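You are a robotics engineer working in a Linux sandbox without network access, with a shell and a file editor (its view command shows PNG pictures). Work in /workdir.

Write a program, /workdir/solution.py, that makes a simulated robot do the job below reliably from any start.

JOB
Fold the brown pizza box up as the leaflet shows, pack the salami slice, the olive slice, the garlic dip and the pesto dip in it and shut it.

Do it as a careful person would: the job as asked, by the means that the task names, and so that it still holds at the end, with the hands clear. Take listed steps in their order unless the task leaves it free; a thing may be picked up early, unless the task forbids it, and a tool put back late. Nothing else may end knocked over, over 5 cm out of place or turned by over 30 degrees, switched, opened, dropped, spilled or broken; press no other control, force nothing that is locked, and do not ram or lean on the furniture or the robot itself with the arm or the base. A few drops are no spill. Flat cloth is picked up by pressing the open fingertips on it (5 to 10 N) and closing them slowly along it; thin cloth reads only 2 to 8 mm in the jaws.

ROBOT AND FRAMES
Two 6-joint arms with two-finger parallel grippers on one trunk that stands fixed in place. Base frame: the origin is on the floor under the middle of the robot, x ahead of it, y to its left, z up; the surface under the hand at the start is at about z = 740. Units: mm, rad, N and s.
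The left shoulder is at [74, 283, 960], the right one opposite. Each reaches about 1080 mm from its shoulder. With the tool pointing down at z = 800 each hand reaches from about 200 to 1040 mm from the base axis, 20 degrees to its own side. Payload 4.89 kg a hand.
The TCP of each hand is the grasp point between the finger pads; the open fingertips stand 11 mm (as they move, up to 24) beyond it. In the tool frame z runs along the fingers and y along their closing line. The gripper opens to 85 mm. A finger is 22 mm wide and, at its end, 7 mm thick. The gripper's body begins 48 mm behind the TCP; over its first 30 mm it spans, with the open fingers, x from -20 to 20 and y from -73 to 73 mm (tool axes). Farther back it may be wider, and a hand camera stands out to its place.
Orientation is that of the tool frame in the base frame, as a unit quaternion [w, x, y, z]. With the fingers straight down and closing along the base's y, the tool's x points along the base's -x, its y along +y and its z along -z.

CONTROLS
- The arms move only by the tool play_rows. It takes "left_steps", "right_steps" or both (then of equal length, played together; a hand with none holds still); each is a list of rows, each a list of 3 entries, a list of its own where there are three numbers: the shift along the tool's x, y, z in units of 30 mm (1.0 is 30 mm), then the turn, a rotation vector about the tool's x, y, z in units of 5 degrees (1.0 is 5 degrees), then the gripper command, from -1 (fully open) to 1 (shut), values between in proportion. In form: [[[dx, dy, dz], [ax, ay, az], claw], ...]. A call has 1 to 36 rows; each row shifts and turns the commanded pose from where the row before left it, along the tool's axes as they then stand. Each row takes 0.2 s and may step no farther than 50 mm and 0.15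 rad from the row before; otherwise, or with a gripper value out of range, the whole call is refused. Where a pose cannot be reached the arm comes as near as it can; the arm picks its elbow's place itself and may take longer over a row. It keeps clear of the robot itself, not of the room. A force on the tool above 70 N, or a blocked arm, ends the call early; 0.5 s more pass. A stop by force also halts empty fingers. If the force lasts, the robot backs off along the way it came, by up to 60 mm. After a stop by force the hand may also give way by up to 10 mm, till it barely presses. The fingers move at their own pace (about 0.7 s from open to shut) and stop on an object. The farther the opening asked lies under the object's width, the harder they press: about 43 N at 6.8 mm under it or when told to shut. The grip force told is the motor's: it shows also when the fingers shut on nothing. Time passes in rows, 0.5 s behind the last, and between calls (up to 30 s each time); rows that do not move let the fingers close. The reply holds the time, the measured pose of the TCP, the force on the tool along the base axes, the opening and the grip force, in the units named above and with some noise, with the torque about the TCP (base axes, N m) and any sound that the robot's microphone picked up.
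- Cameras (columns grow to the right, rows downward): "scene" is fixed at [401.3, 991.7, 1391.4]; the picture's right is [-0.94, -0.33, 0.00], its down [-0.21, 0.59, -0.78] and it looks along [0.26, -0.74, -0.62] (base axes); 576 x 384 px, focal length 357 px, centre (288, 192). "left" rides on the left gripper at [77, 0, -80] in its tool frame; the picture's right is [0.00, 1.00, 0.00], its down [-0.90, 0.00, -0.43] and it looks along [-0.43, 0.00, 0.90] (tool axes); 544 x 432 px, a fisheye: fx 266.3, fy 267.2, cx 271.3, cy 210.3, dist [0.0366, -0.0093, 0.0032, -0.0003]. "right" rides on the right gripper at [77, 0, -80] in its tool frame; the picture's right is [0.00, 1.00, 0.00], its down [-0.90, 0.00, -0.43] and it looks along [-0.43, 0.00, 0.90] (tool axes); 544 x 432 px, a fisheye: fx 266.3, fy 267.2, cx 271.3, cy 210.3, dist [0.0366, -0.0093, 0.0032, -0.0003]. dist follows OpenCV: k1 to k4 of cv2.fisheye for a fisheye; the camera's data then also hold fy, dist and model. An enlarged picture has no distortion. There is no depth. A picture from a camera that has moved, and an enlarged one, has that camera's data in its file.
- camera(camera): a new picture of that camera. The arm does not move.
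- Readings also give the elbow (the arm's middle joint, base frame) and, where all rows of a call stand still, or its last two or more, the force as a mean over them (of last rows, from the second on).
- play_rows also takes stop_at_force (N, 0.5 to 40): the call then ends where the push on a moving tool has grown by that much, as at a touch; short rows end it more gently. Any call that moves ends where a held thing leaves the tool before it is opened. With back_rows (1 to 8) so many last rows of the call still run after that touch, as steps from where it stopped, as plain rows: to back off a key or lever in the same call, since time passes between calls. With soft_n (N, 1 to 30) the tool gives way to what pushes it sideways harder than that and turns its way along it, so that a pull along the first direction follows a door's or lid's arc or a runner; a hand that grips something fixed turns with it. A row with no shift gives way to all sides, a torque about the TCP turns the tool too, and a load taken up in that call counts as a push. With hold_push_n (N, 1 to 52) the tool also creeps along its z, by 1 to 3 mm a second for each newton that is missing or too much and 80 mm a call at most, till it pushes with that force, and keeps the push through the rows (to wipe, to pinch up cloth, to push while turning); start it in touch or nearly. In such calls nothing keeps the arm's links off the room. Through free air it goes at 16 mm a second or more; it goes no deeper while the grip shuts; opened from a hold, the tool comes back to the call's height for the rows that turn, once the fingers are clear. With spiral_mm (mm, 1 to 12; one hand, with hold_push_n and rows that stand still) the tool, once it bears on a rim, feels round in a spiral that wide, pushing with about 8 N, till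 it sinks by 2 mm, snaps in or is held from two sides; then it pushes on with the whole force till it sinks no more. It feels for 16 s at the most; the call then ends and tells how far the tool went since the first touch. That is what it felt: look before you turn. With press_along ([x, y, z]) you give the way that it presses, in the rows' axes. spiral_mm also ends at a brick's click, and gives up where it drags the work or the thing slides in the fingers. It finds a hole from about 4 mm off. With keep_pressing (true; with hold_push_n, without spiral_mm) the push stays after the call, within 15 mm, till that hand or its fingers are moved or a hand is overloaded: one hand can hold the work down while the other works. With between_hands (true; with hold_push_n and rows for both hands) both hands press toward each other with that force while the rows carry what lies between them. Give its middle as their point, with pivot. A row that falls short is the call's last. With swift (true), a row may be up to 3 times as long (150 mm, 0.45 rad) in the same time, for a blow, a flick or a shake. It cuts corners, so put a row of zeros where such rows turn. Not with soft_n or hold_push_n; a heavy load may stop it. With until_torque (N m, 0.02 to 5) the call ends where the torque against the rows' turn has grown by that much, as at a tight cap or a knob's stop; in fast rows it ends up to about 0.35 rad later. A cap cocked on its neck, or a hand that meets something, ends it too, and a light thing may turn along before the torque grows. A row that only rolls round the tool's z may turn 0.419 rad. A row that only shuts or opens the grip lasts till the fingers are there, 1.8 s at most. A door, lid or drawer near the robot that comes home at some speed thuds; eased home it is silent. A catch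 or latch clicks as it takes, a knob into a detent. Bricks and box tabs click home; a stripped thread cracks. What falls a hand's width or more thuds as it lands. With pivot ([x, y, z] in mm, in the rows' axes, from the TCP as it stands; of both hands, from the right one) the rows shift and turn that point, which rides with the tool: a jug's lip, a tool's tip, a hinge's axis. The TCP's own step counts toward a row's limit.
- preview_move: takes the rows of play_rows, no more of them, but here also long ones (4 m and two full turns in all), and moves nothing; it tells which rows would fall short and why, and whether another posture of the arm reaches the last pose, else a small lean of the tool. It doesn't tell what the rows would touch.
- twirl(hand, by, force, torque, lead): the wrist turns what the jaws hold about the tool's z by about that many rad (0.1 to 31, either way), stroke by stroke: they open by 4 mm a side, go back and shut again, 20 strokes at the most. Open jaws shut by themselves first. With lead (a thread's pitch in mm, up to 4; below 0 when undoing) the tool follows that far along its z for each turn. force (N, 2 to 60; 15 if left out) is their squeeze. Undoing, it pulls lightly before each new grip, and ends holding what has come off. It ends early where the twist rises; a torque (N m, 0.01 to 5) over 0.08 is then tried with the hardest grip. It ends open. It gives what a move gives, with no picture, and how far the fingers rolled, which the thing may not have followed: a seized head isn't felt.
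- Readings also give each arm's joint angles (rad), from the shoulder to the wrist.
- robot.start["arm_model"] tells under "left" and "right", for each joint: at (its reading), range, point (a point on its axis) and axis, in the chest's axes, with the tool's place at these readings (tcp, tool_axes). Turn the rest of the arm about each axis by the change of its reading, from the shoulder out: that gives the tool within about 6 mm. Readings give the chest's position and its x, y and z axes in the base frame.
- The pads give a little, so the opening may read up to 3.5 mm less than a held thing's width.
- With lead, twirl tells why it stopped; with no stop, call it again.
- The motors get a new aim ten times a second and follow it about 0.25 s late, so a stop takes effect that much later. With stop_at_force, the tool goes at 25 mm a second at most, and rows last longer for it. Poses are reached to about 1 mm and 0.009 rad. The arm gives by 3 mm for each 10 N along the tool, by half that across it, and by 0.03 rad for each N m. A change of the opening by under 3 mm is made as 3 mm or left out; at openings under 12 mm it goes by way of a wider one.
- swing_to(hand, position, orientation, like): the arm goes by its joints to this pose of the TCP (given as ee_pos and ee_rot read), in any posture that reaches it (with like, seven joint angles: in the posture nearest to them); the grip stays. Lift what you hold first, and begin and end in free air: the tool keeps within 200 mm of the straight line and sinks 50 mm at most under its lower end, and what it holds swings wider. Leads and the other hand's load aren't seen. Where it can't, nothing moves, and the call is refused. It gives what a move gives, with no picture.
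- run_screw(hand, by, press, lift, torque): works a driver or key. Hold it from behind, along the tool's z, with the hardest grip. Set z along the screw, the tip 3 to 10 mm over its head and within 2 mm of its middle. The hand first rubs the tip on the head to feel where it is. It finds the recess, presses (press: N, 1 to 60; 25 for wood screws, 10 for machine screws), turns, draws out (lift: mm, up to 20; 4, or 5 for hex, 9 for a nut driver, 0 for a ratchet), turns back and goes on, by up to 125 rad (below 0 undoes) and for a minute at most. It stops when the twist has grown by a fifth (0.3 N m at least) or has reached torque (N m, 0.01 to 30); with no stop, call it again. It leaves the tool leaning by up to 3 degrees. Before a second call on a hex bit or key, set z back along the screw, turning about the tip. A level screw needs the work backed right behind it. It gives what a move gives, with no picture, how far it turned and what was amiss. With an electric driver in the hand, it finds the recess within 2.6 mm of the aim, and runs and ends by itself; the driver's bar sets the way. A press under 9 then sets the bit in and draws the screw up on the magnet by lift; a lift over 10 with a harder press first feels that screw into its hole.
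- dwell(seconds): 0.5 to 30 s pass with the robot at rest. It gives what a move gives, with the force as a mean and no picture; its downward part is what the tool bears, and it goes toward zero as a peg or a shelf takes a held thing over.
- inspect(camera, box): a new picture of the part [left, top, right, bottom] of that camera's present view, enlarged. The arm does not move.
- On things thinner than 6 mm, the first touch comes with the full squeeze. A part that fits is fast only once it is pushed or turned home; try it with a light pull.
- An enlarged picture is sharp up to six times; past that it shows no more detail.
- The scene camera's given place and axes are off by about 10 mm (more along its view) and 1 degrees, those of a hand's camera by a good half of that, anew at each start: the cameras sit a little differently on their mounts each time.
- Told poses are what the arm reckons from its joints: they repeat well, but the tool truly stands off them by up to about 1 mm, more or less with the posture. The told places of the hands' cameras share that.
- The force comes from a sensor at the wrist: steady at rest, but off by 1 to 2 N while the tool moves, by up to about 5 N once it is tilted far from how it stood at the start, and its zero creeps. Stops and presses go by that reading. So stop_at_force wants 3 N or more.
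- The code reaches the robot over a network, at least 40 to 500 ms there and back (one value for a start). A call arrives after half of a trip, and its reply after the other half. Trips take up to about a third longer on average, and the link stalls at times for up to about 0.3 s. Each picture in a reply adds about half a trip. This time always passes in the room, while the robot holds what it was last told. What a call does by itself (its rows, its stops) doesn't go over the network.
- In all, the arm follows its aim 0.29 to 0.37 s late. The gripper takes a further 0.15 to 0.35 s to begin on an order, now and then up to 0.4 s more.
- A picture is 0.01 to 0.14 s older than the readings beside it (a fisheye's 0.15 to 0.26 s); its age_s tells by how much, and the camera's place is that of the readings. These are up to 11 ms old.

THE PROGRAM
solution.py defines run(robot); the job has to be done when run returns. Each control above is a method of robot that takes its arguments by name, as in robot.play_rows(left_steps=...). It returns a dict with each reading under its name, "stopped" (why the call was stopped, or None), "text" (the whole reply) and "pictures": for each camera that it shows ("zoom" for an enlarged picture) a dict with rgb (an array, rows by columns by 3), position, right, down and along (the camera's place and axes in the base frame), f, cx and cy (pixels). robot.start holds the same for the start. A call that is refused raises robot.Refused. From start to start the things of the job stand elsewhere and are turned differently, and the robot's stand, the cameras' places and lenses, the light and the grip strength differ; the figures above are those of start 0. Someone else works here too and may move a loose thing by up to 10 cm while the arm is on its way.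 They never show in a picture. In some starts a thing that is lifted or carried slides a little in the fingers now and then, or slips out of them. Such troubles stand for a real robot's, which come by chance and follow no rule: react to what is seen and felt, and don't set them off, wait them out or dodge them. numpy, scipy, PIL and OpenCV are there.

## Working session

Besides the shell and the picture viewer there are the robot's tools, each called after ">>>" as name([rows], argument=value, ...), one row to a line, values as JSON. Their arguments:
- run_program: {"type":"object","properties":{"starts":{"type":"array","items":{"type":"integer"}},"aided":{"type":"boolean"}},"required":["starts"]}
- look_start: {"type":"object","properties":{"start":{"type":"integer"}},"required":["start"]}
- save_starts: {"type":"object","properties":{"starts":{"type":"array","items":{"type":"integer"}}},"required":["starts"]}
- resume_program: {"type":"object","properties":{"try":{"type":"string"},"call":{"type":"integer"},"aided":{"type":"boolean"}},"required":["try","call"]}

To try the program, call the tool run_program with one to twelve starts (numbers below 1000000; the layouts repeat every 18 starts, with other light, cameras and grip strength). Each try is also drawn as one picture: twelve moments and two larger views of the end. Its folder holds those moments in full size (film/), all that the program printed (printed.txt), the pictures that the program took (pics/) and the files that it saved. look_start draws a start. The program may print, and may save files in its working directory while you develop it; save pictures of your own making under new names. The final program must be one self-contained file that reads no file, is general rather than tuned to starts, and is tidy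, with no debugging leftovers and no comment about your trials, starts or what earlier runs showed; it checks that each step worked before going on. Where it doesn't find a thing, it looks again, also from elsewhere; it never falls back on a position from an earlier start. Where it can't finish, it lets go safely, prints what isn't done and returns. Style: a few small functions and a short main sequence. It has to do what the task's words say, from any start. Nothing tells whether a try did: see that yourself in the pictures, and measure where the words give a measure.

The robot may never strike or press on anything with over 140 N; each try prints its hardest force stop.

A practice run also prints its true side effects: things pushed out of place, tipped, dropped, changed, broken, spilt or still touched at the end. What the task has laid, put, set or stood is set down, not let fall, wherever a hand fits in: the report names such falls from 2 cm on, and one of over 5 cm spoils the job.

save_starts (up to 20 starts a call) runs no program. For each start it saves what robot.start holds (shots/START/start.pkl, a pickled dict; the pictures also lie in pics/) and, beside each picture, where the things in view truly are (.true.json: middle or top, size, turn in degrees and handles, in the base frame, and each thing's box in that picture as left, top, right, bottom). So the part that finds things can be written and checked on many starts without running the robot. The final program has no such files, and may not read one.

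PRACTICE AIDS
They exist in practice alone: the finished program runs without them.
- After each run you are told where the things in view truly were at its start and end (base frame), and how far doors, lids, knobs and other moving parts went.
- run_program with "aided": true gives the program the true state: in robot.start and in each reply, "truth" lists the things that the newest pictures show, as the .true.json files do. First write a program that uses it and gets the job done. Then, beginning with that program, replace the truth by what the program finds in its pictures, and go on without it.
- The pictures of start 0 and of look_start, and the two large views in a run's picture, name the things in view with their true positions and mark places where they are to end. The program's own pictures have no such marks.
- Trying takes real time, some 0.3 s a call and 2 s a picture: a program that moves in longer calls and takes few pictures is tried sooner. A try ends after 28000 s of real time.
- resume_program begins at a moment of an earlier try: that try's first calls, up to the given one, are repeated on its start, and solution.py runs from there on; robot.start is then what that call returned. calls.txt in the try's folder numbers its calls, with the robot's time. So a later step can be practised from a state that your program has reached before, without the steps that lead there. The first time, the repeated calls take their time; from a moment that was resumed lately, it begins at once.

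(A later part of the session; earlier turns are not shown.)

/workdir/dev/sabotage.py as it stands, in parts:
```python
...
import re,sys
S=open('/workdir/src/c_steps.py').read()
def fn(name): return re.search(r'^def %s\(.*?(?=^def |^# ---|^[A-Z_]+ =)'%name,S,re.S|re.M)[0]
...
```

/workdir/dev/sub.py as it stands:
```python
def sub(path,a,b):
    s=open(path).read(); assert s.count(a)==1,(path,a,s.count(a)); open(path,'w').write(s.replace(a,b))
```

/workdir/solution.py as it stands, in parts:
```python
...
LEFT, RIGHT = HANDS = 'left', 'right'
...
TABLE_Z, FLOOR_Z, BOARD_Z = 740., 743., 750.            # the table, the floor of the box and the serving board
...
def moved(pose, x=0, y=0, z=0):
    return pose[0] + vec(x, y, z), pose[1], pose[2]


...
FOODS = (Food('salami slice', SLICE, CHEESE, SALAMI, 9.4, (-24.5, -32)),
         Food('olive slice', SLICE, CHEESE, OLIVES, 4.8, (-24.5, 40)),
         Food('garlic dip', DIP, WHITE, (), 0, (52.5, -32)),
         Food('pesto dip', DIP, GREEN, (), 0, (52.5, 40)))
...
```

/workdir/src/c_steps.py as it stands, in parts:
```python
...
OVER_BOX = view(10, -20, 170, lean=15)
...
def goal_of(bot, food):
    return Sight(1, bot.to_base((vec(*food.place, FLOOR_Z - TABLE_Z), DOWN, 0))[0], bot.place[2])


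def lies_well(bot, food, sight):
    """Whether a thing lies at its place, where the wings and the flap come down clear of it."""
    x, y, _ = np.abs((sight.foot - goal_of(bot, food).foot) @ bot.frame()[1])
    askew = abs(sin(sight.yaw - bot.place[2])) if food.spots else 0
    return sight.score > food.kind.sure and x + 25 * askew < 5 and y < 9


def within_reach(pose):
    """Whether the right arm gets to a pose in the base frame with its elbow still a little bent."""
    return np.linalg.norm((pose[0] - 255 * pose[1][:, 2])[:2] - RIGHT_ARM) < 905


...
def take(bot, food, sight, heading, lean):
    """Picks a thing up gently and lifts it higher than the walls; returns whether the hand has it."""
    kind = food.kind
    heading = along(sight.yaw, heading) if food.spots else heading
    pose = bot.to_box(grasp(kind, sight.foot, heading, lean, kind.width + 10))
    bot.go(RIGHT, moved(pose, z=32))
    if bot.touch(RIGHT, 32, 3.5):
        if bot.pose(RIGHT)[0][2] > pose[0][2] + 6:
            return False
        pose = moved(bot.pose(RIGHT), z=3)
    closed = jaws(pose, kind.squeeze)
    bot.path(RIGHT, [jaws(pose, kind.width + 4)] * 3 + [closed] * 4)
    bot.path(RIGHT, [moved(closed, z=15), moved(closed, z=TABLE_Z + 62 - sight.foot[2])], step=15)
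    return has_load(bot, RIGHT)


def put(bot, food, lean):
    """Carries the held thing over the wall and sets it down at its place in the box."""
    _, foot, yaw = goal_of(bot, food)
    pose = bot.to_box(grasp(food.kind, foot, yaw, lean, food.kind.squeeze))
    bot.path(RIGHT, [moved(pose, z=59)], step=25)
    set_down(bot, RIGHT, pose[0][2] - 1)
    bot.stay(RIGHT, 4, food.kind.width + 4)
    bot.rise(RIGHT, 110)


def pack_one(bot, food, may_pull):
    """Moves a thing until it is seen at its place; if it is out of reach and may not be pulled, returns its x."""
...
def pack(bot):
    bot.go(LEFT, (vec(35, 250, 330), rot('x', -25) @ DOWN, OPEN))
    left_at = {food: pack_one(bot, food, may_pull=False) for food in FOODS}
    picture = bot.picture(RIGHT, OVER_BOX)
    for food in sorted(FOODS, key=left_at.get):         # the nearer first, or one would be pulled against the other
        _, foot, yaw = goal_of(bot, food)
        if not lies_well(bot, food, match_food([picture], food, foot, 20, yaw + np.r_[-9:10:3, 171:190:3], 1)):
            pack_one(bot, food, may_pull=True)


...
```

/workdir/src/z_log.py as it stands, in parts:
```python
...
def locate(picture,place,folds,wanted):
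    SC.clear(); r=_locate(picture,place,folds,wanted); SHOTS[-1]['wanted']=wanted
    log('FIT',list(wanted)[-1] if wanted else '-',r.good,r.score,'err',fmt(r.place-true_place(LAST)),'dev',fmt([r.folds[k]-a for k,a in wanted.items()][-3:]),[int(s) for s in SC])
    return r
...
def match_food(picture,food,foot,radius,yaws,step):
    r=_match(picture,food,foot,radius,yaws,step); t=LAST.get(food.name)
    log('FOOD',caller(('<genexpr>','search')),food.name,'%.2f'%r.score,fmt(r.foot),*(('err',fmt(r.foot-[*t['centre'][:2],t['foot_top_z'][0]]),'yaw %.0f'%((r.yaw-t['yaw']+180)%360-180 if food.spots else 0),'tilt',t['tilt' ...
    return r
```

```bash
cd /workdir && cat dev/build.sh && cat dev/sub.py && cat src/c_look.py
```

```text
cd /workdir; python - "$@" <<'P'
import sys
parts=['a_base','b_model','b_see','c_look','c_steps']+sys.argv[1:]
open('solution.py','w').write('\n'.join(open(f'src/{p}.py').read().rstrip('\n')+'\n' for p in parts))
P
python -m pyflakes solution.py 2>/dev/null | head; python -c "import ast;ast.parse(open('/workdir/solution.py').read())"; wc -l solution.py
def sub(path,a,b):
    s=open(path).read(); assert s.count(a)==1,(path,a,s.count(a)); open(path,'w').write(s.replace(a,b))

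# ---------------------------------------------------------------- looking and holding

def toward(hand):
    return 1 if hand == LEFT else -1


def view(x, y, z, roll=0, lean=0):
    return vec(x, y, z), rot('z', roll) @ rot('y', -lean) @ DOWN, OPEN


def park(bot, hand):
    bot.rise(hand, 170)
    bot.go(hand, (vec(-80, 230 * toward(hand), 200), *bot.pose(hand)[1:]))


def has_load(bot, hand):
    """Whether the jaws press on something; soft food pushes back little more than the reading wavers."""
    for _ in range(3):
        if bot.last[hand + '_grasp_force'] > .45:
            return True
        bot.dwell(.5)
    return False


def set_down(bot, hand, level):
    """Lowers a hand to a level, or until what it holds is borne; a first touch high above it is tried again."""
    for _ in range(2):
        if bot.pose(hand)[0][2] > level + 8:
            bot.touch(hand, bot.pose(hand)[0][2] - level, 3)


def let_go(bot, hand):
    """Sets down any food that a hand may hold, opens its jaws and takes it away from the work."""
    if hand == RIGHT and DIP.squeeze <= bot.gap[hand] <= SLICE.squeeze:
        set_down(bot, hand, 22)
    bot.stay(hand, 4, min(OPEN, bot.opening(hand) + 15))
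    bot.path(hand, [drawn_back(bot.pose(hand), 40)])
    bot.rise(hand, 170)


def look(bot, hand, wanted=None):
    """Finds the box anew, from other places if need be; returns whether it has the wanted folds."""
    wanted, seen = wanted or {}, False
    over_lid = hand == LEFT and 'back wall' in {**bot.folds, **wanted}
    pose = view(35, 110, 300) if over_lid else view(10, 150, 220) if hand == LEFT else view(10, -140, 200)
    if bot.pose(hand)[0][2] < 100:
        bot.rise(hand, 130)
    here, place, folds = bot.pose(hand), bot.place, bot.folds
    way = [moved(here, z=max(0, 270 - here[0][2]))] if over_lid else []
    for x, y, z in (0, 0, 0), (-50, 25, 10), (-20, 50, 50):
        fit = locate(bot.picture(hand, *way, moved(pose, x, y * toward(hand), z)), place, folds, wanted)
        if fit.good:
            bot.place, bot.folds, seen = fit.place, fit.folds, True
            if all(abs(fit.folds[name] - angle) < 15 for name, angle in wanted.items()):
                return True
        way = []
    if not seen:
        raise Unfinished('the box is not to be seen in the shape that it should have')
    return False


def pin(bot, hand, opening):
    """Pins the base to the table with two spread fingertips, and has the other hand see that they are on it."""
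    axes = rot('x', -25 * toward(hand)) @ rot('z', -90 * toward(hand)) @ DOWN
    pose = tips_at(vec(0, 50 if hand == LEFT else -35, 3), axes, opening)
    for _ in range(3):
        place = bot.place
        bot.go(hand, moved(pose, z=100), moved(pose, z=58))
        on_base = bot.touch(hand, 70, 5) and bot.pose(hand)[0][2] < pose[0][2] + 6
        if on_base:
            bot.stay(hand, 5, hold_push_n=45, keep_pressing=True, press_along=(axes.T @ vec(0, 0, -1)).tolist())
        look(bot, RIGHT if hand == LEFT else LEFT)
        if on_base and np.linalg.norm((bot.place - place)[:2]) < 10:
            return
        bot.rise(hand, 170)
    raise Unfinished('the base cannot be held down')


def make_fold(bot, hand, wanted, fold, *arguments):
    """Makes a fold, looks at it with the same hand and makes it again where it has not taken."""
    for _ in range(3):
        fold(bot, *arguments)
        if look(bot, hand, wanted):
            return
    raise Unfinished(f'the {list(wanted)[-1]} will not stay folded')


# ---------------------------------------------------------------- placing the blank

def find_blank(bot):
    """Looks for the flat blank from where the left hand starts, and from farther out if need be."""
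    start = bot.pose(LEFT)
    for x, y in (0, 0), (80, -40), (80, 80):
        picture = bot.picture(LEFT, moved(start, x, y))
        place = seek_box(picture, vec(*picture['position'][:2], 0) + [200, -50, 0], {})
        fit = fit_box([picture], place, {}, calibrate=True)
        if fit.good:
            bot.place = fit.place
            return
    raise Unfinished('the box is not to be seen')


def calibrate(bot, hand, *views):
    """Learns from several views of the flat blank how a camera sits on its hand; returns the first picture."""
    for _ in range(3):
        pictures = [bot.picture(hand, pose) for pose in views]
        fit = fit_box(pictures, bot.place, {}, calibrate=True)
        fit = fit_box([{**picture, 'mount': fit.mount} for picture in pictures], fit.place, {}, calibrate=True)
        if fit.good:
            bot.place, bot.mount[hand] = fit.place, fit.mount
            return {**pictures[0], 'mount': fit.mount}
        bot.place = seek_box(pictures[-1], bot.place, {})
    raise Unfinished(f'the {hand} camera does not see the blank clearly')


def carried(bot, pose, goal, shares):
    """The poses of a hand that rides on the box while the box goes to the goal."""
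    shift, turn = rot('z', -bot.place[2]) @ vec(*(goal - bot.place)[:2], 0), goal[2] - bot.place[2]
    return [(rot('z', turn * s) @ pose[0] + shift * s, rot('z', turn * s) @ pose[1], pose[2]) for s in shares]


def is_at(bot, goal, distance, angle):
    return np.all(np.abs(goal - bot.place) < [distance, distance, angle])


def drag(bot, goal):
    """Slides the flat blank toward a place with one fingertip of each hand."""
    poses = {LEFT: tips_at(vec(-30, 200, 3), rot('z', -90) @ DOWN, 0),
             RIGHT: tips_at(vec(-60, -130, 3), rot('z', 10) @ rot('y', -25) @ DOWN, 0)}
    for hand in HANDS:
        bot.go(hand, moved(poses[hand], z=80), moved(poses[hand], z=30))
        bot.touch(hand, 40, 4)
    rows = {}
    for hand in HANDS:
        way = carried(bot, moved(bot.pose(hand), z=-4), goal, np.r_[0, 0, np.linspace(0, 1, 14), 1])
        rows[hand] = bot.rows(hand, way + [moved(way[-1], z=z) for z in (10, 40, 80, 120)], 50, .15)
    bot.play(rows)
    bot.place = goal


def place_blank(bot):
    """Brings the blank square to the table's edge, where both hands reach all round it."""
    find_blank(bot)
    picture = calibrate(bot, LEFT, view(-10, 90, 260, -bot.place[2]), view(0, 170, 220, 90), view(0, 0, 220, -90))
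    bot.edge, limit = free_table(picture, bot.place)
    goal = vec(bot.edge + 105, max(limit + 238, 140), 0)
    goal -= vec(1, .2, 0) * np.clip(np.linalg.norm(goal[:2] - RIGHT_ARM) - 950, 0, 34)     # the right arm must reach it
    for attempt in range(6):
        if is_at(bot, goal, 6 + attempt, 1.8 + attempt / 4):
            park(bot, LEFT)
            calibrate(bot, RIGHT, view(0, -160, 220, -90), view(-25, -115, 220), view(-80, -55, 220, 90))
            return
        drag(bot, vec(goal[0], max(goal[1], bot.place[1]), 0) if abs(bot.place[2]) > 8 else goal)
        look(bot, LEFT)
    raise Unfinished('the blank cannot be brought within reach')
```

```bash
cd /workdir && cat src/a_base.py src/b_model.py
```

```text
"""Folds the pizza box as its leaflet shows, packs the slices and the dips into it and shuts it.

Lengths are in mm and angles in degrees. Most poses are given in the box's frame: its origin is on
the table under the middle of the base, X points away from the robot, Y toward the lid and Z up.
A pose is (TCP, tool axes, opening of the jaws).
"""
import re
from collections import namedtuple
from contextlib import suppress

import cv2
import numpy as np
from scipy.optimize import least_squares
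from scipy.spatial.transform import Rotation

LEFT, RIGHT = HANDS = 'left', 'right'
NEAR, FAR = FRONT, BACK = -1, 1
TABLE_Z, FLOOR_Z, BOARD_Z = 740., 743., 750.            # the table, the floor of the box and the serving board
RIGHT_ARM = 60, -420                                    # the middle of the right wrist's round of reach
OPEN = 85.
DOWN = np.diag([-1., 1., -1.])


class Unfinished(Exception):
    """A step has not worked and cannot be put right."""


# ---------------------------------------------------------------- geometry

def vec(*values):
    return np.array(values, float)


def sin(angle):
    return np.sin(np.radians(angle))


def cos(angle):
    return np.cos(np.radians(angle))


def rot(axis, angle):
    return Rotation.from_euler(axis, angle, degrees=True).as_matrix()


def tool_axes(x, z):
    return np.column_stack([x, np.cross(z, x), z])


def tip_length(opening):
    """How far the fingertips stand beyond the TCP."""
    return np.sqrt(57 ** 2 - (opening / 2 - 5.2) ** 2) - 32.3


def tips_at(point, axes, opening, finger=0):
    """The pose that puts the middle between the fingertips, or one finger's inner edge, at a point."""
    return point - axes @ vec(0, finger * opening / 2, tip_length(opening)), axes, opening


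def moved(pose, x=0, y=0, z=0):
    return pose[0] + vec(x, y, z), pose[1], pose[2]


def drawn_back(pose, distance):
    return pose[0] - pose[1][:, 2] * distance, pose[1], pose[2]


def jaws(pose, opening):
    return pose[0], pose[1], opening


# ---------------------------------------------------------------- the arms

class Bot:
    """The robot, with the poses that its hands were last sent to and what is known of the box."""

    def __init__(self, robot):
        self.robot, self.last = robot, robot.start
        self.edge = None                                # x of the table's near edge
        self.place = np.zeros(3)                        # x, y and yaw of the box
        self.folds = {}                                 # angles of the panels that are not flat
        self.mount = {hand: np.zeros(6) for hand in HANDS}
        self.aim = {hand: self.reading(hand) for hand in HANDS}
        self.gap = {hand: min(OPEN, self.opening(hand)) for hand in HANDS}

    def opening(self, hand):
        return self.last[hand + '_opening']

    def reading(self, hand):
        w, x, y, z = self.last[hand + '_ee_rot']
        return vec(*self.last[hand + '_ee_pos']), Rotation.from_quat([x, y, z, w]).as_matrix()

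    def frame(self):
        return vec(*self.place[:2], TABLE_Z), rot('z', self.place[2])

    def to_base(self, pose):
        origin, axes = self.frame()
        return origin + axes @ pose[0], axes @ pose[1], pose[2]

    def to_box(self, pose):
        origin, axes = self.frame()
        return axes.T @ (pose[0] - origin), axes.T @ pose[1], pose[2]

    def pose(self, hand):
        return self.to_box((*self.aim[hand], self.gap[hand]))

    def lag(self, hand):
        """How far a hand stands off the place that it was sent to."""
        return self.reading(hand)[0] - self.aim[hand][0]

    def rows(self, hand, poses, step, turn):
        """Cuts a path into rows; each comes with the pose, in the base frame, at which it ends."""
        (p0, r0), w0, rows = self.aim[hand], self.gap[hand], []
        for p1, r1, w1 in map(self.to_base, poses):
            twist = Rotation.from_matrix(r0.T @ r1).as_rotvec()
            n = int(np.ceil(max(1, np.linalg.norm(p1 - p0) / step, np.linalg.norm(twist) / turn)))
            axes = [r0 @ Rotation.from_rotvec(twist * i / n).as_matrix() for i in range(n + 1)]
            for i in range(1, n + 1):
                gap = float(np.clip(w0 + (w1 - w0) * i / n, 0, OPEN))
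                row = [(axes[i - 1].T @ (p1 - p0) / n / 30).tolist(),
                       (np.degrees(twist) / n / 5).tolist(), 1 - 2 * gap / OPEN]
                rows.append((row, (p0 + (p1 - p0) * i / n, axes[i], gap)))
            p0, r0, w0 = p1, r1, w1
        return rows

    def play(self, rows, **options):
        """Plays one call of rows for each hand in rows; returns how many were left out by a stop."""
        self.last = self.robot.play_rows(
            **{hand + '_steps': [row for row, _ in rows[hand]] for hand in rows}, **options)
        text, left_out = self.last['text'], 0
        stop = re.search(r'stopped in row (\d+)', text)
        for hand, steps in rows.items():
            left_out = max(0, len(steps) - int(stop[1]) + 1) if stop else 0
            p, axes, self.gap[hand] = steps[-max(1, left_out)][1]
            self.aim[hand] = self.reading(hand) if 'out of reach' in text else (p, axes)
        if self.last['stopped']:
            self.aim = {hand: self.reading(hand) for hand in HANDS}
            if 'passed its limit' in text or 'blocked' in text:
                raise Unfinished('an arm ran into something')
        return left_out

    def path(self, hand, poses, step=40, turn=.13, **options):
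        """Moves a hand through poses. Card that springs off the fingers does not end the move."""
        rows = self.rows(hand, poses, step, turn)
        for first in range(0, len(rows), 36):
            call = rows[first:first + 36]
            left_out = self.play({hand: call}, **options)
            if 'held thing left' in self.last['text']:
                rest = rows[first + len(call) - max(1, left_out):]
                return self.path(hand, [self.to_box(pose) for _, pose in rest], 48, .148, **options)
            if self.last['stopped']:
                return

    def go(self, hand, *poses, slack=12):
        """Moves a hand through free air and goes on from where it has truly arrived."""
        self.path(hand, poses)
        (p, axes), (aim_p, aim_axes, _) = self.reading(hand), self.to_base(poses[-1])
        if np.linalg.norm(p - aim_p) > slack:
            raise Unfinished(f'the {hand} hand does not reach far enough')
        askew = Rotation.from_matrix(aim_axes.T @ axes).magnitude() > .01
        self.aim[hand] = p, axes if askew else aim_axes

    def touch(self, hand, depth, force):
        """Lowers a hand until it touches; returns whether it did."""
        self.path(hand, [moved(self.pose(hand), z=-depth)], stop_at_force=force)
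        return bool(self.last['stopped'])

    def stay(self, hand, rows, opening=None, **options):
        pose = self.pose(hand)
        self.path(hand, [pose if opening is None else jaws(pose, opening)] * rows, **options)

    def dwell(self, seconds):
        self.last = self.robot.dwell(seconds=seconds)

    def rise(self, hand, height):
        """Takes a hand straight up, off whatever it presses on."""
        self.path(hand, [moved(self.pose(hand), z=40)])
        self.aim[hand] = self.reading(hand)[0], self.aim[hand][1]
        pose = self.pose(hand)
        self.go(hand, moved(pose, z=max(0, height - pose[0][2])))

    def picture(self, hand, *poses):
        """Takes a hand through poses, lets it come to rest and returns what its camera sees."""
        self.go(hand, *poses, *[poses[-1] if poses else self.pose(hand)] * 2, slack=np.inf)
        return {**self.robot.camera(camera=hand)['pictures'][hand], 'mount': self.mount[hand]}

# ---------------------------------------------------------------- the box

SIDE = {NEAR: 'near', FAR: 'far'}
END = {FRONT: 'front', BACK: 'back'}
Panel = namedtuple('Panel', 'parent hinge out outline')


def panel(parent, hinge, out, corners):
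    """A panel of the flat blank: a point of its crease, the way out from that, and its outline on both faces."""
    ring = vec(*corners, corners[0])
    outline = np.vstack([np.linspace(a, b, int(np.linalg.norm(b - a) / 4) + 1, endpoint=False)
                         for a, b in zip(ring, ring[1:])])
    return Panel(parent, vec(*hinge, 1.5), vec(*out, 0), np.stack([np.insert(outline, 2, z, 1) for z in (0, 3)]))


def mirrored(*corners):
    return [*corners, *((-x, y) for x, y in corners[::-1])]


def box_panels():
    panels = {
        'base': panel(None, (0, 0), (0, 1), mirrored((91.5, -96.5), (91.5, 96.5))),
        'front wall': panel('base', (0, -96.5), (0, -1), mirrored((91, -96.5), (91, -146.5))),
        'wall top': panel('front wall', (0, -146.5), (0, -1), mirrored((88.5, -146.5), (88.5, -153.5))),
        'inner wall': panel('wall top', (0, -153.5), (0, -1), mirrored((88.5, -153.5), (86, -201.5))),
        'back wall': panel('base', (0, 96.5), (0, 1), mirrored((91, 96.5), (91, 146.5))),
        'lid': panel('back wall', (0, 146.5), (0, 1), mirrored((88, 146.5), (88, 329.5))),
        'flap': panel('lid', (0, 329.5), (0, 1), mirrored((82, 329.5), (71, 370)))}
    for side, name in SIDE.items():
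        def add(part, parent, hinge, out, *corners):
            panels[f'{name} {part}'] = panel(parent, hinge, out, [(side * x, y) for x, y in corners])

        add('tab', 'inner wall', (0, -201.5), (0, -1), (33.5, -201.5), (66.5, -201.5), (66.5, -204.5), (33.5, -204.5))
        add('side', 'base', (side * 91.5, 0), (side, 0), (91.5, -93.2), (141.2, -93.2), (141.2, 93.2), (91.5, 93.2))
        for end, tip in (FRONT, 154), (BACK, 151):
            corners = (94.3, 93.2), (139.3, 93.2), (139.3, tip - 19.5), (129, tip), (94.3, tip)
            add(f'{END[end]} ear', f'{name} side', (0, end * 93.2), (0, end), *((x, end * y) for x, y in corners))
        add('wing', 'lid', (side * 87, 0), (side, 0),
            (87, 152.5), (98, 157), (108.5, 165.5), (119.5, 181), (128.8, 198), (128.8, 305.8), (87, 322.3))
    return panels


PANELS = box_panels()
TRAY = {'near side': 90, 'far side': 90, 'near front ear': 90, 'far front ear': 90,
        'front wall': 89.5, 'wall top': 88, 'inner wall': 91.5}             # locked once the tabs are in
SHUT = {'back wall': 87.5, 'lid': 92.3, 'flap': 87}


def panel_frames(place, folds):
    """For each panel the turn and the shift that take a point of the flat blank into the base frame."""
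    frames = {None: (rot('z', place[2]), vec(*place[:2], TABLE_Z))}
    for name, part in PANELS.items():
        turn = Rotation.from_rotvec(np.cross(part.out, [0, 0, folds.get(name, 0)]), degrees=True).as_matrix()
        axes, origin = frames[part.parent]
        frames[name] = axes @ turn, origin + axes @ (part.hinge - turn @ part.hinge)
    return frames


def placed(frame, points):
    return points @ frame[0].T + frame[1]


# ---------------------------------------------------------------- seeing the box

Fit = namedtuple('Fit', 'score good place folds mount')


def best_of(*matches):
    return max(matches, key=lambda match: match.score)


def project(picture, points):
    """The pixels of points in a hand's picture, whose mount is the camera's shift and turn from its told place."""
    told = np.column_stack([picture[axis] for axis in ('right', 'down', 'along')])
    turn = Rotation.from_rotvec(picture['mount'][3:], degrees=True).as_matrix()
    x, y, z = np.moveaxis(((points - picture['position']) @ told - picture['mount'][:3]) @ turn, -1, 0)
    radius = np.hypot(x, y) + 1e-9
    angle = np.arctan2(radius, z)
    scale = angle * np.polyval([*picture['dist'][::-1], 1], np.minimum(angle, 1.6) ** 2) / radius
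    return np.stack([picture['cx'] + picture['f'] * x * scale, picture['cy'] + picture['fy'] * y * scale], -1)


def sample(image, pixels):
    pixels = pixels.astype(np.float32)
    return cv2.remap(np.float32(image), pixels[..., 0], pixels[..., 1], cv2.INTER_LINEAR)


def plan_view(picture, middle, half, step, image=None):
    """A picture drawn onto the level square around a point, rows along x; also each pixel's place."""
    ticks = np.arange(-half, half + .01, step)
    points = middle + np.stack(np.meshgrid(ticks, ticks, [0], indexing='ij'), -1)[:, :, 0]
    return sample(picture['rgb'] if image is None else image, project(picture, points)), points


def box_mask(picture, place, folds, zoom=1):
    """The part of a picture that the box should cover."""
    mask, frames = np.zeros(np.multiply(picture['rgb'].shape[:2], zoom), np.uint8), panel_frames(place, folds)
    for name, part in PANELS.items():
        rings = np.int32(((project(picture, placed(frames[name], part.outline)) + .5) * zoom - .5) * 16)
        for polygon in (*rings, *np.stack([*rings, *np.roll(rings, 1, 1)[::-1]], 1)):
            cv2.fillPoly(mask, [polygon], 1, shift=4)
    return mask


def silhouette(picture, place, folds):
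    """The points on the box's outline in a picture: their panels, flat places, pixels and outward normals."""
    frames, found = panel_frames(place, folds), []
    for name, part in PANELS.items():
        pixels = project(picture, placed(frames[name], part.outline))
        along = np.roll(pixels, 1, 1) - np.roll(pixels, -1, 1)
        normals = along[..., ::-1] * [1, -1] / (np.linalg.norm(along, axis=-1, keepdims=True) + 1e-9)
        found += [(np.full(pixels.shape[:2], name), part.outline, pixels, sign * normals) for sign in (1, -1)]
    names, points, pixels, normals = (np.concatenate(column, 1) for column in zip(*found))
    mask = box_mask(picture, place, folds, 3)
    covered = [sample(mask, (pixels + normals * out) * 3 + 1) > .5 for out in (-2, .8, 3, 6)]
    keep = covered[0] & ~np.any(covered[1:], 0)
    return names[keep], points[keep], pixels[keep], normals[keep]


def card_edges(picture, pixels, normals, reach):
    """How far along each normal the warm colour of the card ends, and whether it does so clearly."""
    steps = np.arange(-reach - 3, reach + 3.1, .5)
    rgb = 8 + sample(cv2.GaussianBlur(np.float32(picture['rgb']), (0, 0), .7),
                     pixels[:, None] + normals[:, None] * steps[:, None])
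    warmth, tint, light = rgb[..., 0] - rgb[..., 2], rgb[..., 0] / rgb[..., 2], rgb.sum(-1)
    fall = warmth[:, 3:-7] - warmth[:, 7:-3]
    card_ends = (tint[:, :-10] > 1.15) & (fall > 4 + .007 * light[:, :-10])
    if reach > 3:                                       # a wide search must not take shade or a gripper for the edge
        card_ends &= (tint[:, :-10] > 1.05 * tint[:, 10:]) & (light[:, 10:] > .2 * light[:, :-10])
    peaks = (card_ends[:, 1:-1] & (fall[:, 1:-1] >= np.maximum(fall[:, :-2], fall[:, 2:]))) * fall[:, 1:-1]
    peak = peaks.argmax(1)
    a, b, c = (fall[np.arange(len(fall)), peak + k] for k in range(3))
    return steps[peak + 6] + .25 * (a - c) / np.minimum(a - 2 * b + c, -1e-6), peaks.any(1)


def outline_pairs(picture, place, folds, reach):
    """Pairs points of the box's outline with edges in the picture; also tells how many it tried."""
    names, points, pixels, normals = silhouette(picture, place, folds)
    if len(names) == 0:
        return (names, points, pixels, normals), 0
    offset, clear = card_edges(picture, pixels, normals, reach)
    return (names[clear], points[clear], (pixels + normals * offset[:, None])[clear], normals[clear]), len(names)


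def fit_box(pictures, place, folds, calibrate=False):
    """Fits the box's place, its folds that are not locked and maybe the camera's mount to its outline."""
    loose = [name for name in folds if folds[name] != TRAY.get(name) and 'ear' not in name.split()]
    first = np.r_[place, [folds[name] for name in loose], pictures[0]['mount'] if calibrate else []]
    spread = np.r_[20, 20, 8, [4] * len(loose), [5, 5, 5, .5, .5, .5] if calibrate else []]

    def unpack(values):
        mounted = [{**picture, 'mount': values[-6:]} for picture in pictures] if calibrate else pictures
        return mounted, values[:3], {**folds, **dict(zip(loose, values[3:]))}

    def misses(values, pairs, scale):
        mounted, *state = unpack(values)
        frames, result = panel_frames(*state), [(values - first) / spread]
        for picture, (names, points, edges, normals) in zip(mounted, pairs):
            world = np.zeros_like(points)
            for name in np.unique(names):
                world[names == name] = placed(frames[name], points[names == name])
            miss = ((project(picture, world) - edges) * normals).sum(1)
            result.append(miss / (1 + (miss / scale) ** 2) ** .45)
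        return np.concatenate(result)

    values = first
    for reach in 14, 7, 4, 2, 2:
        mounted, *state = unpack(values)
        pairs, tried = zip(*(outline_pairs(picture, *state, reach) for picture in mounted))
        values = least_squares(misses, values, args=(pairs, reach / 4), x_scale=spread, max_nfev=8).x
    mounted, *state = unpack(values)
    hits = (np.abs(misses(values, pairs, np.inf)[len(values):]) < 1.5).sum()
    return Fit(2 * hits - sum(tried), hits > max(120, .5 * sum(tried)), *state, mounted[0]['mount'])


def seek_box(picture, place, folds):
    """The place at which the box, as it would look at a given place, best covers what has the colour of card."""
    middle = vec(*place[:2], TABLE_Z)
    rgb, points = plan_view(picture, middle, 850, 5)
    card = np.float32(np.clip(rgb @ vec(2, -1, -1) / (rgb.sum(-1) + 20) - .12, -.13, .13) * (rgb.max(-1) > 35))
    shape, best = plan_view(picture, middle, 450, 5, box_mask(picture, place, folds))[0], (-np.inf,)
    for turn in range(-48, 49, 3):
        inside = cv2.warpAffine(shape, cv2.getRotationMatrix2D((90, 90), turn, 1), shape.shape)
        rim = cv2.dilate(inside, np.ones((11, 11))) - inside
        scores = cv2.matchTemplate(card, inside / (inside.sum() + 1) - rim / (rim.sum() + 1), cv2.TM_CCORR)
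        i, j = np.unravel_index(scores.argmax(), scores.shape)
        best = max(best, (scores[i, j], *points[i + 90, j + 90, :2], place[2] + turn))
    return vec(*best[1:])


def ear_angle(picture, fit, name):
    """An ear has card behind it and so no outline; the flutes that show in its upper edge tell its angle."""
    grey = np.log(cv2.GaussianBlur(np.float32(picture['rgb']).mean(-1), (0, 0), .7) + 8)
    rough, outline = cv2.GaussianBlur(np.abs(cv2.Laplacian(grey, -1)), (0, 0), 1.5), PANELS[name].outline
    edge = outline[:, np.all(np.abs(outline[0, :, :2]) > [130, 105], 1)]
    frames = {angle: panel_frames(fit.place, {**fit.folds, name: angle})[name] for angle in range(0, 121, 4)}
    return max(frames, key=lambda angle: np.median(sample(rough, project(picture, placed(frames[angle], edge)))))


def locate(picture, place, folds, wanted):
    """The best fit among the box with the wanted folds, with lesser ones, and shoved to another place."""
    def folded(share):
        return {**folds, **{name: angle - (1 - share) * (angle - folds.get(name, 0)) for name, angle in wanted.items()}}

    others = [fit_box([picture], place, folded(share)) for share in (.6, .3, 0) if wanted]
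    rival = best_of(*others, fit_box([picture], seek_box(picture, place, folded(1)), folded(1)))
    fit = best_of(*(fit_box([picture], start, folded(1)) for start in (place, rival.place)))
    fit = rival if rival.score > fit.score + 20 else fit
    ears = {name: ear_angle(picture, fit, name) for name in wanted if name.endswith(' ear') and wanted != TRAY}
    return fit._replace(folds={**fit.folds, **ears})


def free_table(picture, place):
    """The x of the green table's near edge, and the y up to which things stand beyond the flat blank's front."""
    rgb, points = plan_view(picture, vec(*place[:2], TABLE_Z), 460, 2)
    blank = plan_view(picture, vec(*place[:2], TABLE_Z), 460, 2, box_mask(picture, place, {}))[0] > .5
    red, green, _ = np.moveaxis(cv2.GaussianBlur(rgb, (0, 0), 1.2) + 8, -1, 0)
    bare = (red / green < .83 * np.median((red / green)[blank])) & (green > 30)
    x, y = points[:, 0, 0], points[0, :, 1]
    edge = x[np.argmax(cv2.medianBlur(np.uint8(bare), 5).sum(1) > 40)]
    taken = ~bare & (cv2.dilate(np.uint8(blank), np.ones((9, 9))) == 0)
    taken = cv2.morphologyEx(np.uint8(taken[(x > edge + 12) & (x < edge + 230)]), cv2.MORPH_OPEN, np.ones((5, 5)))
    return edge, y[taken.any(0) & (y < place[1] - 170)].max(initial=y[0])
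```

```bash
cd /workdir && cat src/b_see.py; cat dev/e4.py
```

```text
# ---------------------------------------------------------------- seeing the food

Kind = namedtuple('Kind', 'width top squeeze grip_z tip_z sure')
Food = namedtuple('Food', 'name kind colour spots spot_radius place')
SLICE, DIP = Kind(50, 17.5, 46, 9, 4.5, .42), Kind(44, 26, 39, 24, 12, .52)
CHEESE, WHITE, GREEN = ((.4, .7), (.25, 1.5)), ((.03, -.1), (.22, .55)), ((1, .32), (.7, .47))
SALAMI = (-35.8, -6.7), (-14.8, 8.5), (3, -9.7), (22.7, 8.1)
OLIVES = (-38.3, -8.5), (-28.3, 7.3), (-20.3, -7.3), (-11.8, 8), (-1.3, -8.8), (5.2, 10.8), (13, -7.3), (23.2, 11)
FOODS = (Food('salami slice', SLICE, CHEESE, SALAMI, 9.4, (-24.5, -32)),
         Food('olive slice', SLICE, CHEESE, OLIVES, 4.8, (-24.5, 40)),
         Food('garlic dip', DIP, WHITE, (), 0, (52.5, -32)),
         Food('pesto dip', DIP, GREEN, (), 0, (52.5, 40)))
Sight = namedtuple('Sight', 'score foot yaw')


def edge_field(image, faint):
    """The direction of edges, whichever side is brighter, as two layers that fade where edges are faint."""
    slopes = cv2.Sobel(image, -1, 1, 0) + 1j * cv2.Sobel(image, -1, 0, 1)
    field = (np.atleast_3d(slopes) ** 2).sum(-1)
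    field /= np.abs(field) + faint ** 2
    return np.dstack([field.real, field.imag])


def food_template(food, yaw, step):
    """The edges and the area of the main colour on top of a thing that is turned by yaw."""
    ticks = np.arange(-1, 1.001, 1 / round(food.kind.width * (1.2 if food.spots else .65) / step))
    ticks *= len(ticks) // 2 * step
    x, y = np.moveaxis(np.stack(np.meshgrid(ticks, ticks, indexing='ij'), -1) @ rot('z', yaw)[:2, :2], -1, 0)

    def edges_of(distance):
        return edge_field(distance, 1) * np.exp(-(distance / step) ** 2)[..., None]

    if food.spots:
        spots = food.spot_radius - np.min([np.hypot(x - a, y - b) for a, b in food.spots], 0)
        outside = np.max([spots, np.abs(x + 8.5) - 38, np.abs(y) - 20.5], 0)
        crust = np.abs(x - 42) < 6                      # its sides tell one end of a slice from the other
        edges = edges_of(spots) + 2 * edges_of(np.abs(y) - 24) * crust[..., None]
    else:
        outside = np.hypot(x, y) - 22
        edges = edges_of(outside)
    inside, rim = outside < 0, (outside > 0) & (outside < 4)
    return np.float32(edges / np.linalg.norm(edges, axis=-1).sum()), np.float32(inside / inside.sum() - rim / rim.sum())


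def match_food(pictures, food, foot, radius, yaws, step):
    """The match that all pictures agree on best, for a thing within radius of the point foot and at its level."""
    templates = [food_template(food, yaw, step) for yaw in (yaws if food.spots else [0])]
    margin, scores = len(templates[0][0]) // 2, 0
    for picture in pictures:
        rgb, points = plan_view(picture, foot + vec(0, 0, food.kind.top), (margin + radius // step) * step, step)
        logs = np.log(cv2.GaussianBlur(rgb, (0, 0), .8) + 8)
        off_colour = (logs @ [[-1, 1], [2, 0], [-1, -1]] - food.colour[0]) / food.colour[1]
        layers = np.float32(edge_field(logs, .35)), np.float32(np.exp(-(off_colour ** 2).sum(-1)))
        edges, colour = (np.array([cv2.matchTemplate(layers[k], template[k], cv2.TM_CCORR) for template in templates])
                         for k in (0, 1))
        scores += edges * np.sqrt(np.clip(colour / .3, 0, 1)) / len(pictures)
    k, i, j = np.unravel_index(scores.argmax(), scores.shape)
    return Sight(scores[k, i, j], vec(*points[i + margin, j + margin, :2], foot[2]), yaws[k])
exec(open('/workdir/dev/V.py').read())
for run in [os.path.basename(r) for p in ('054','055','064','065','067') for r in sorted(glob.glob(f'/workdir/runs/{p}_*'))]:
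    for s in shots(run):
        if s['tag']=='pack':
            p=pic(s,s['mount']); t=tplace(s['truth'])
            if t is None: continue
            f=locate(p,s['place'],s['folds'],{}); g=locate(p,s['place']+[-6,14,-3],s['folds'],{})
            R=rot('z',t[2])[:2,:2]; e=lambda q:np.r_[(q-t)[:2]@R,(q-t)[2]].round(1)
            print(run,f.good,f.score,'old',e(s['place']),'new',e(f.place),'shifted',g.good,e(g.place))
```

```bash
cd /workdir && cp -r src old/src_ctx9a && python - <<'P'
exec(open('dev/sub.py').read())
f='src/c_steps.py'
sub(f,"z=TABLE_Z + 62 - sight.foot[2]","z=TABLE_Z + 72 - sight.foot[2]")
sub(f,"[moved(pose, z=59)]","[moved(pose, z=69)]")
sub(f,'''    picture = bot.picture(RIGHT, OVER_BOX)
    for food in sorted(FOODS, key=left_at.get):         # the nearer first, or one would be pulled against the other
        _, foot, yaw = goal_of(bot, food)
        if not lies_well(bot, food, match_food([picture], food, foot, 20, yaw + np.r_[-9:10:3, 171:190:3], 1)):
            pack_one(bot, food, may_pull=True)
''','''    for _ in range(2):
        foods = astray(bot)
        if not foods:
            return
        for food in sorted(foods, key=left_at.get):     # the nearer first, or one would be pulled against the other
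            pack_one(bot, food, may_pull=True)
''')
sub(f,'''def within_reach(pose):''','''def astray(bot):
    """Finds the box anew from above and returns the things that do not lie at their places in it."""
    picture, foods = bot.picture(RIGHT, OVER_BOX), []
    fit = locate(picture, bot.place, bot.folds, {})
    if fit.good:
        bot.place = fit.place
    for food in FOODS:
        _, foot, yaw = goal_of(bot, food)
        if not lies_well(bot, food, match_food([picture], food, foot, 20, yaw + np.r_[-9:10:3, 171:190:3], 1)):
            foods.append(food)
    return foods


def within_reach(pose):''')
P
bash dev/build.sh && awk 'length>120' solution.py | wc -l; grep -n -i -E "trial|start [0-9]|run [0-9]|debug|TODO|truth|print\(" solution.py; cat src/z_log.py | head -60
```

```text
1141 solution.py
0
1141:        print(f'Stopped, as {reason}. Not done:', ', '.join(name for _, name in steps))

import pickle, sys, time
SH={'left side':'LS','right side':'RS','left front ear':'LFE','right front ear':'RFE','left back ear':'LBE','right back ear':'RBE','front wall':'FW','wall top':'WT','inner wall':'IW','back wall':'BW','lid':'LID','left lid wing':'LW','right lid wing':'RW','lid flap':'FL'}
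NCALL=[0]; SEEN={}; SHOTS=[]; LAST={}
def log(*a):
    with open('log.txt','a') as f: print(NCALL[0],*a,file=f)
def fmt(v): return '('+' '.join(f'{x:.1f}' for x in v)+')'
def caller(skip):
    f=sys._getframe(2)
    while f.f_code.co_name in skip: f=f.f_back
    return f.f_code.co_name
def force(bot,hand): return bot.frame()[1].T @ vec(*bot.last[hand + '_contact_force'])
_play=Bot.play
def play(self,rows,**o):
    NCALL[0]+=1
    try: return _play(self,rows,**o)
    finally:
        h=list(rows)[0]; L=self.last
        e=' '.join(l for l in L['text'].split('\n') if not l.startswith(('time','left_','right_','chest','left joints','right joints')))
        if 'by as much as was asked' in e: e='TOUCH'
        m=self.to_box((*self.reading(h),0))[0]
        log(caller(('path','go','touch','stay','rise','under_edge','picture','picture_','set_down')),h[0],fmt(m),'d',fmt(m-self.pose(h)[0]),'F',fmt(force(self,h)),'op',self.opening(h),L[h+'_grasp_force'],'|',fmt(force(self,LEFT if h==RIGHT else RIGHT)),e[:200])
Bot.play=play
_dwell=Bot.dwell
def dwell(self,s):
    NCALL[0]+=1; _dwell(self,s); log('dwell',fmt(force(self,LEFT)),fmt(force(self,RIGHT)))
Bot.dwell=dwell
def true_place(T):
    M={'':(0,0),'front wall':(0,-96.5),'back wall':(0,96.5),'left side':(-91.5,-0.25),'right side':(91.5,-0.25)}
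    if abs(T.get('back wall',{'now':9})['now'])<3: M['lid']=(0,146.5); M['lid flap']=(0,329.5)
    A=np.array([M[k] for k in M if k in T],float); P=np.array([T[k].get('pivot',T[k].get('centre'))[:2] for k in M if k in T],float)
    if len(A)<3: return vec(np.nan,np.nan,np.nan)
    a=(A-A.mean(0))@[1,1j]; p=(P-P.mean(0))@[1,1j]; yaw=np.degrees(np.angle((p*a.conj()).sum()))
    return vec(*(P.mean(0)-rot('z',yaw)[:2,:2]@A.mean(0)),yaw)
def picture_(self,hand,*poses):
    self.go(hand, *poses, *[poses[-1] if poses else self.pose(hand)] * 2, slack=np.inf)
    NCALL[0]+=1; r=self.robot.camera(camera=hand)
    T={t['name'].replace('brown pizza box','').strip():t for t in r.get('truth',[])}
    SEEN.update(T); LAST.clear(); LAST.update(T); tag=caller(('<listcomp>','search'))
    SHOTS.append(dict(n=NCALL[0],cam=hand,tag=tag,truth=T,place=self.place.copy(),folds=dict(self.folds),mount=self.mount[hand].copy(),edge=self.edge,tcp={h:self.reading(h) for h in HANDS},op={h:self.opening(h) for h in HANDS}))
    pickle.dump(SHOTS,open('shots.pkl','wb'))
    if tag in('look','calibrate'): log('T',fmt(true_place(T)),' '.join(sorted(f"{SH[n]}={t['now']:.0f}" for n,t in T.items() if n in SH and abs(t['now'])>1.5)))
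    return {**r['pictures'][hand],'mount':self.mount[hand]}
Bot.picture=picture_
_locate=locate; _fit=fit_box; SC=[]
def fit_box(*a,**k):
    r=_fit(*a,**k); SC.append(r.score)
    if k.get('calibrate'): log('CAL',r.score,r.good,'err',fmt(r.place-true_place(LAST)),np.round(r.mount,2))
    return r
def locate(picture,place,folds,wanted):
    SC.clear(); r=_locate(picture,place,folds,wanted); SHOTS[-1]['wanted']=wanted
    log('FIT',list(wanted)[-1] if wanted else '-',r.good,r.score,'err',fmt(r.place-true_place(LAST)),'dev',fmt([r.folds[k]-a for k,a in wanted.items()][-3:]),[int(s) for s in SC])
    return r
_free=free_table
def free_table(*a):
    r=_free(*a); log('EDGE',fmt(r)); return r
_match=match_food
def match_food(picture,food,foot,radius,yaws,step):
    r=_match(picture,food,foot,radius,yaws,step); t=LAST.get(food.name)
    log('FOOD',caller(('<genexpr>','search')),food.name,'%.2f'%r.score,fmt(r.foot),*(('err',fmt(r.foot-[*t['centre'][:2],t['foot_top_z'][0]]),'yaw %.0f'%((r.yaw-t['yaw']+180)%360-180 if food.spots else 0),'tilt',t['tilt']) if t else ()))
```

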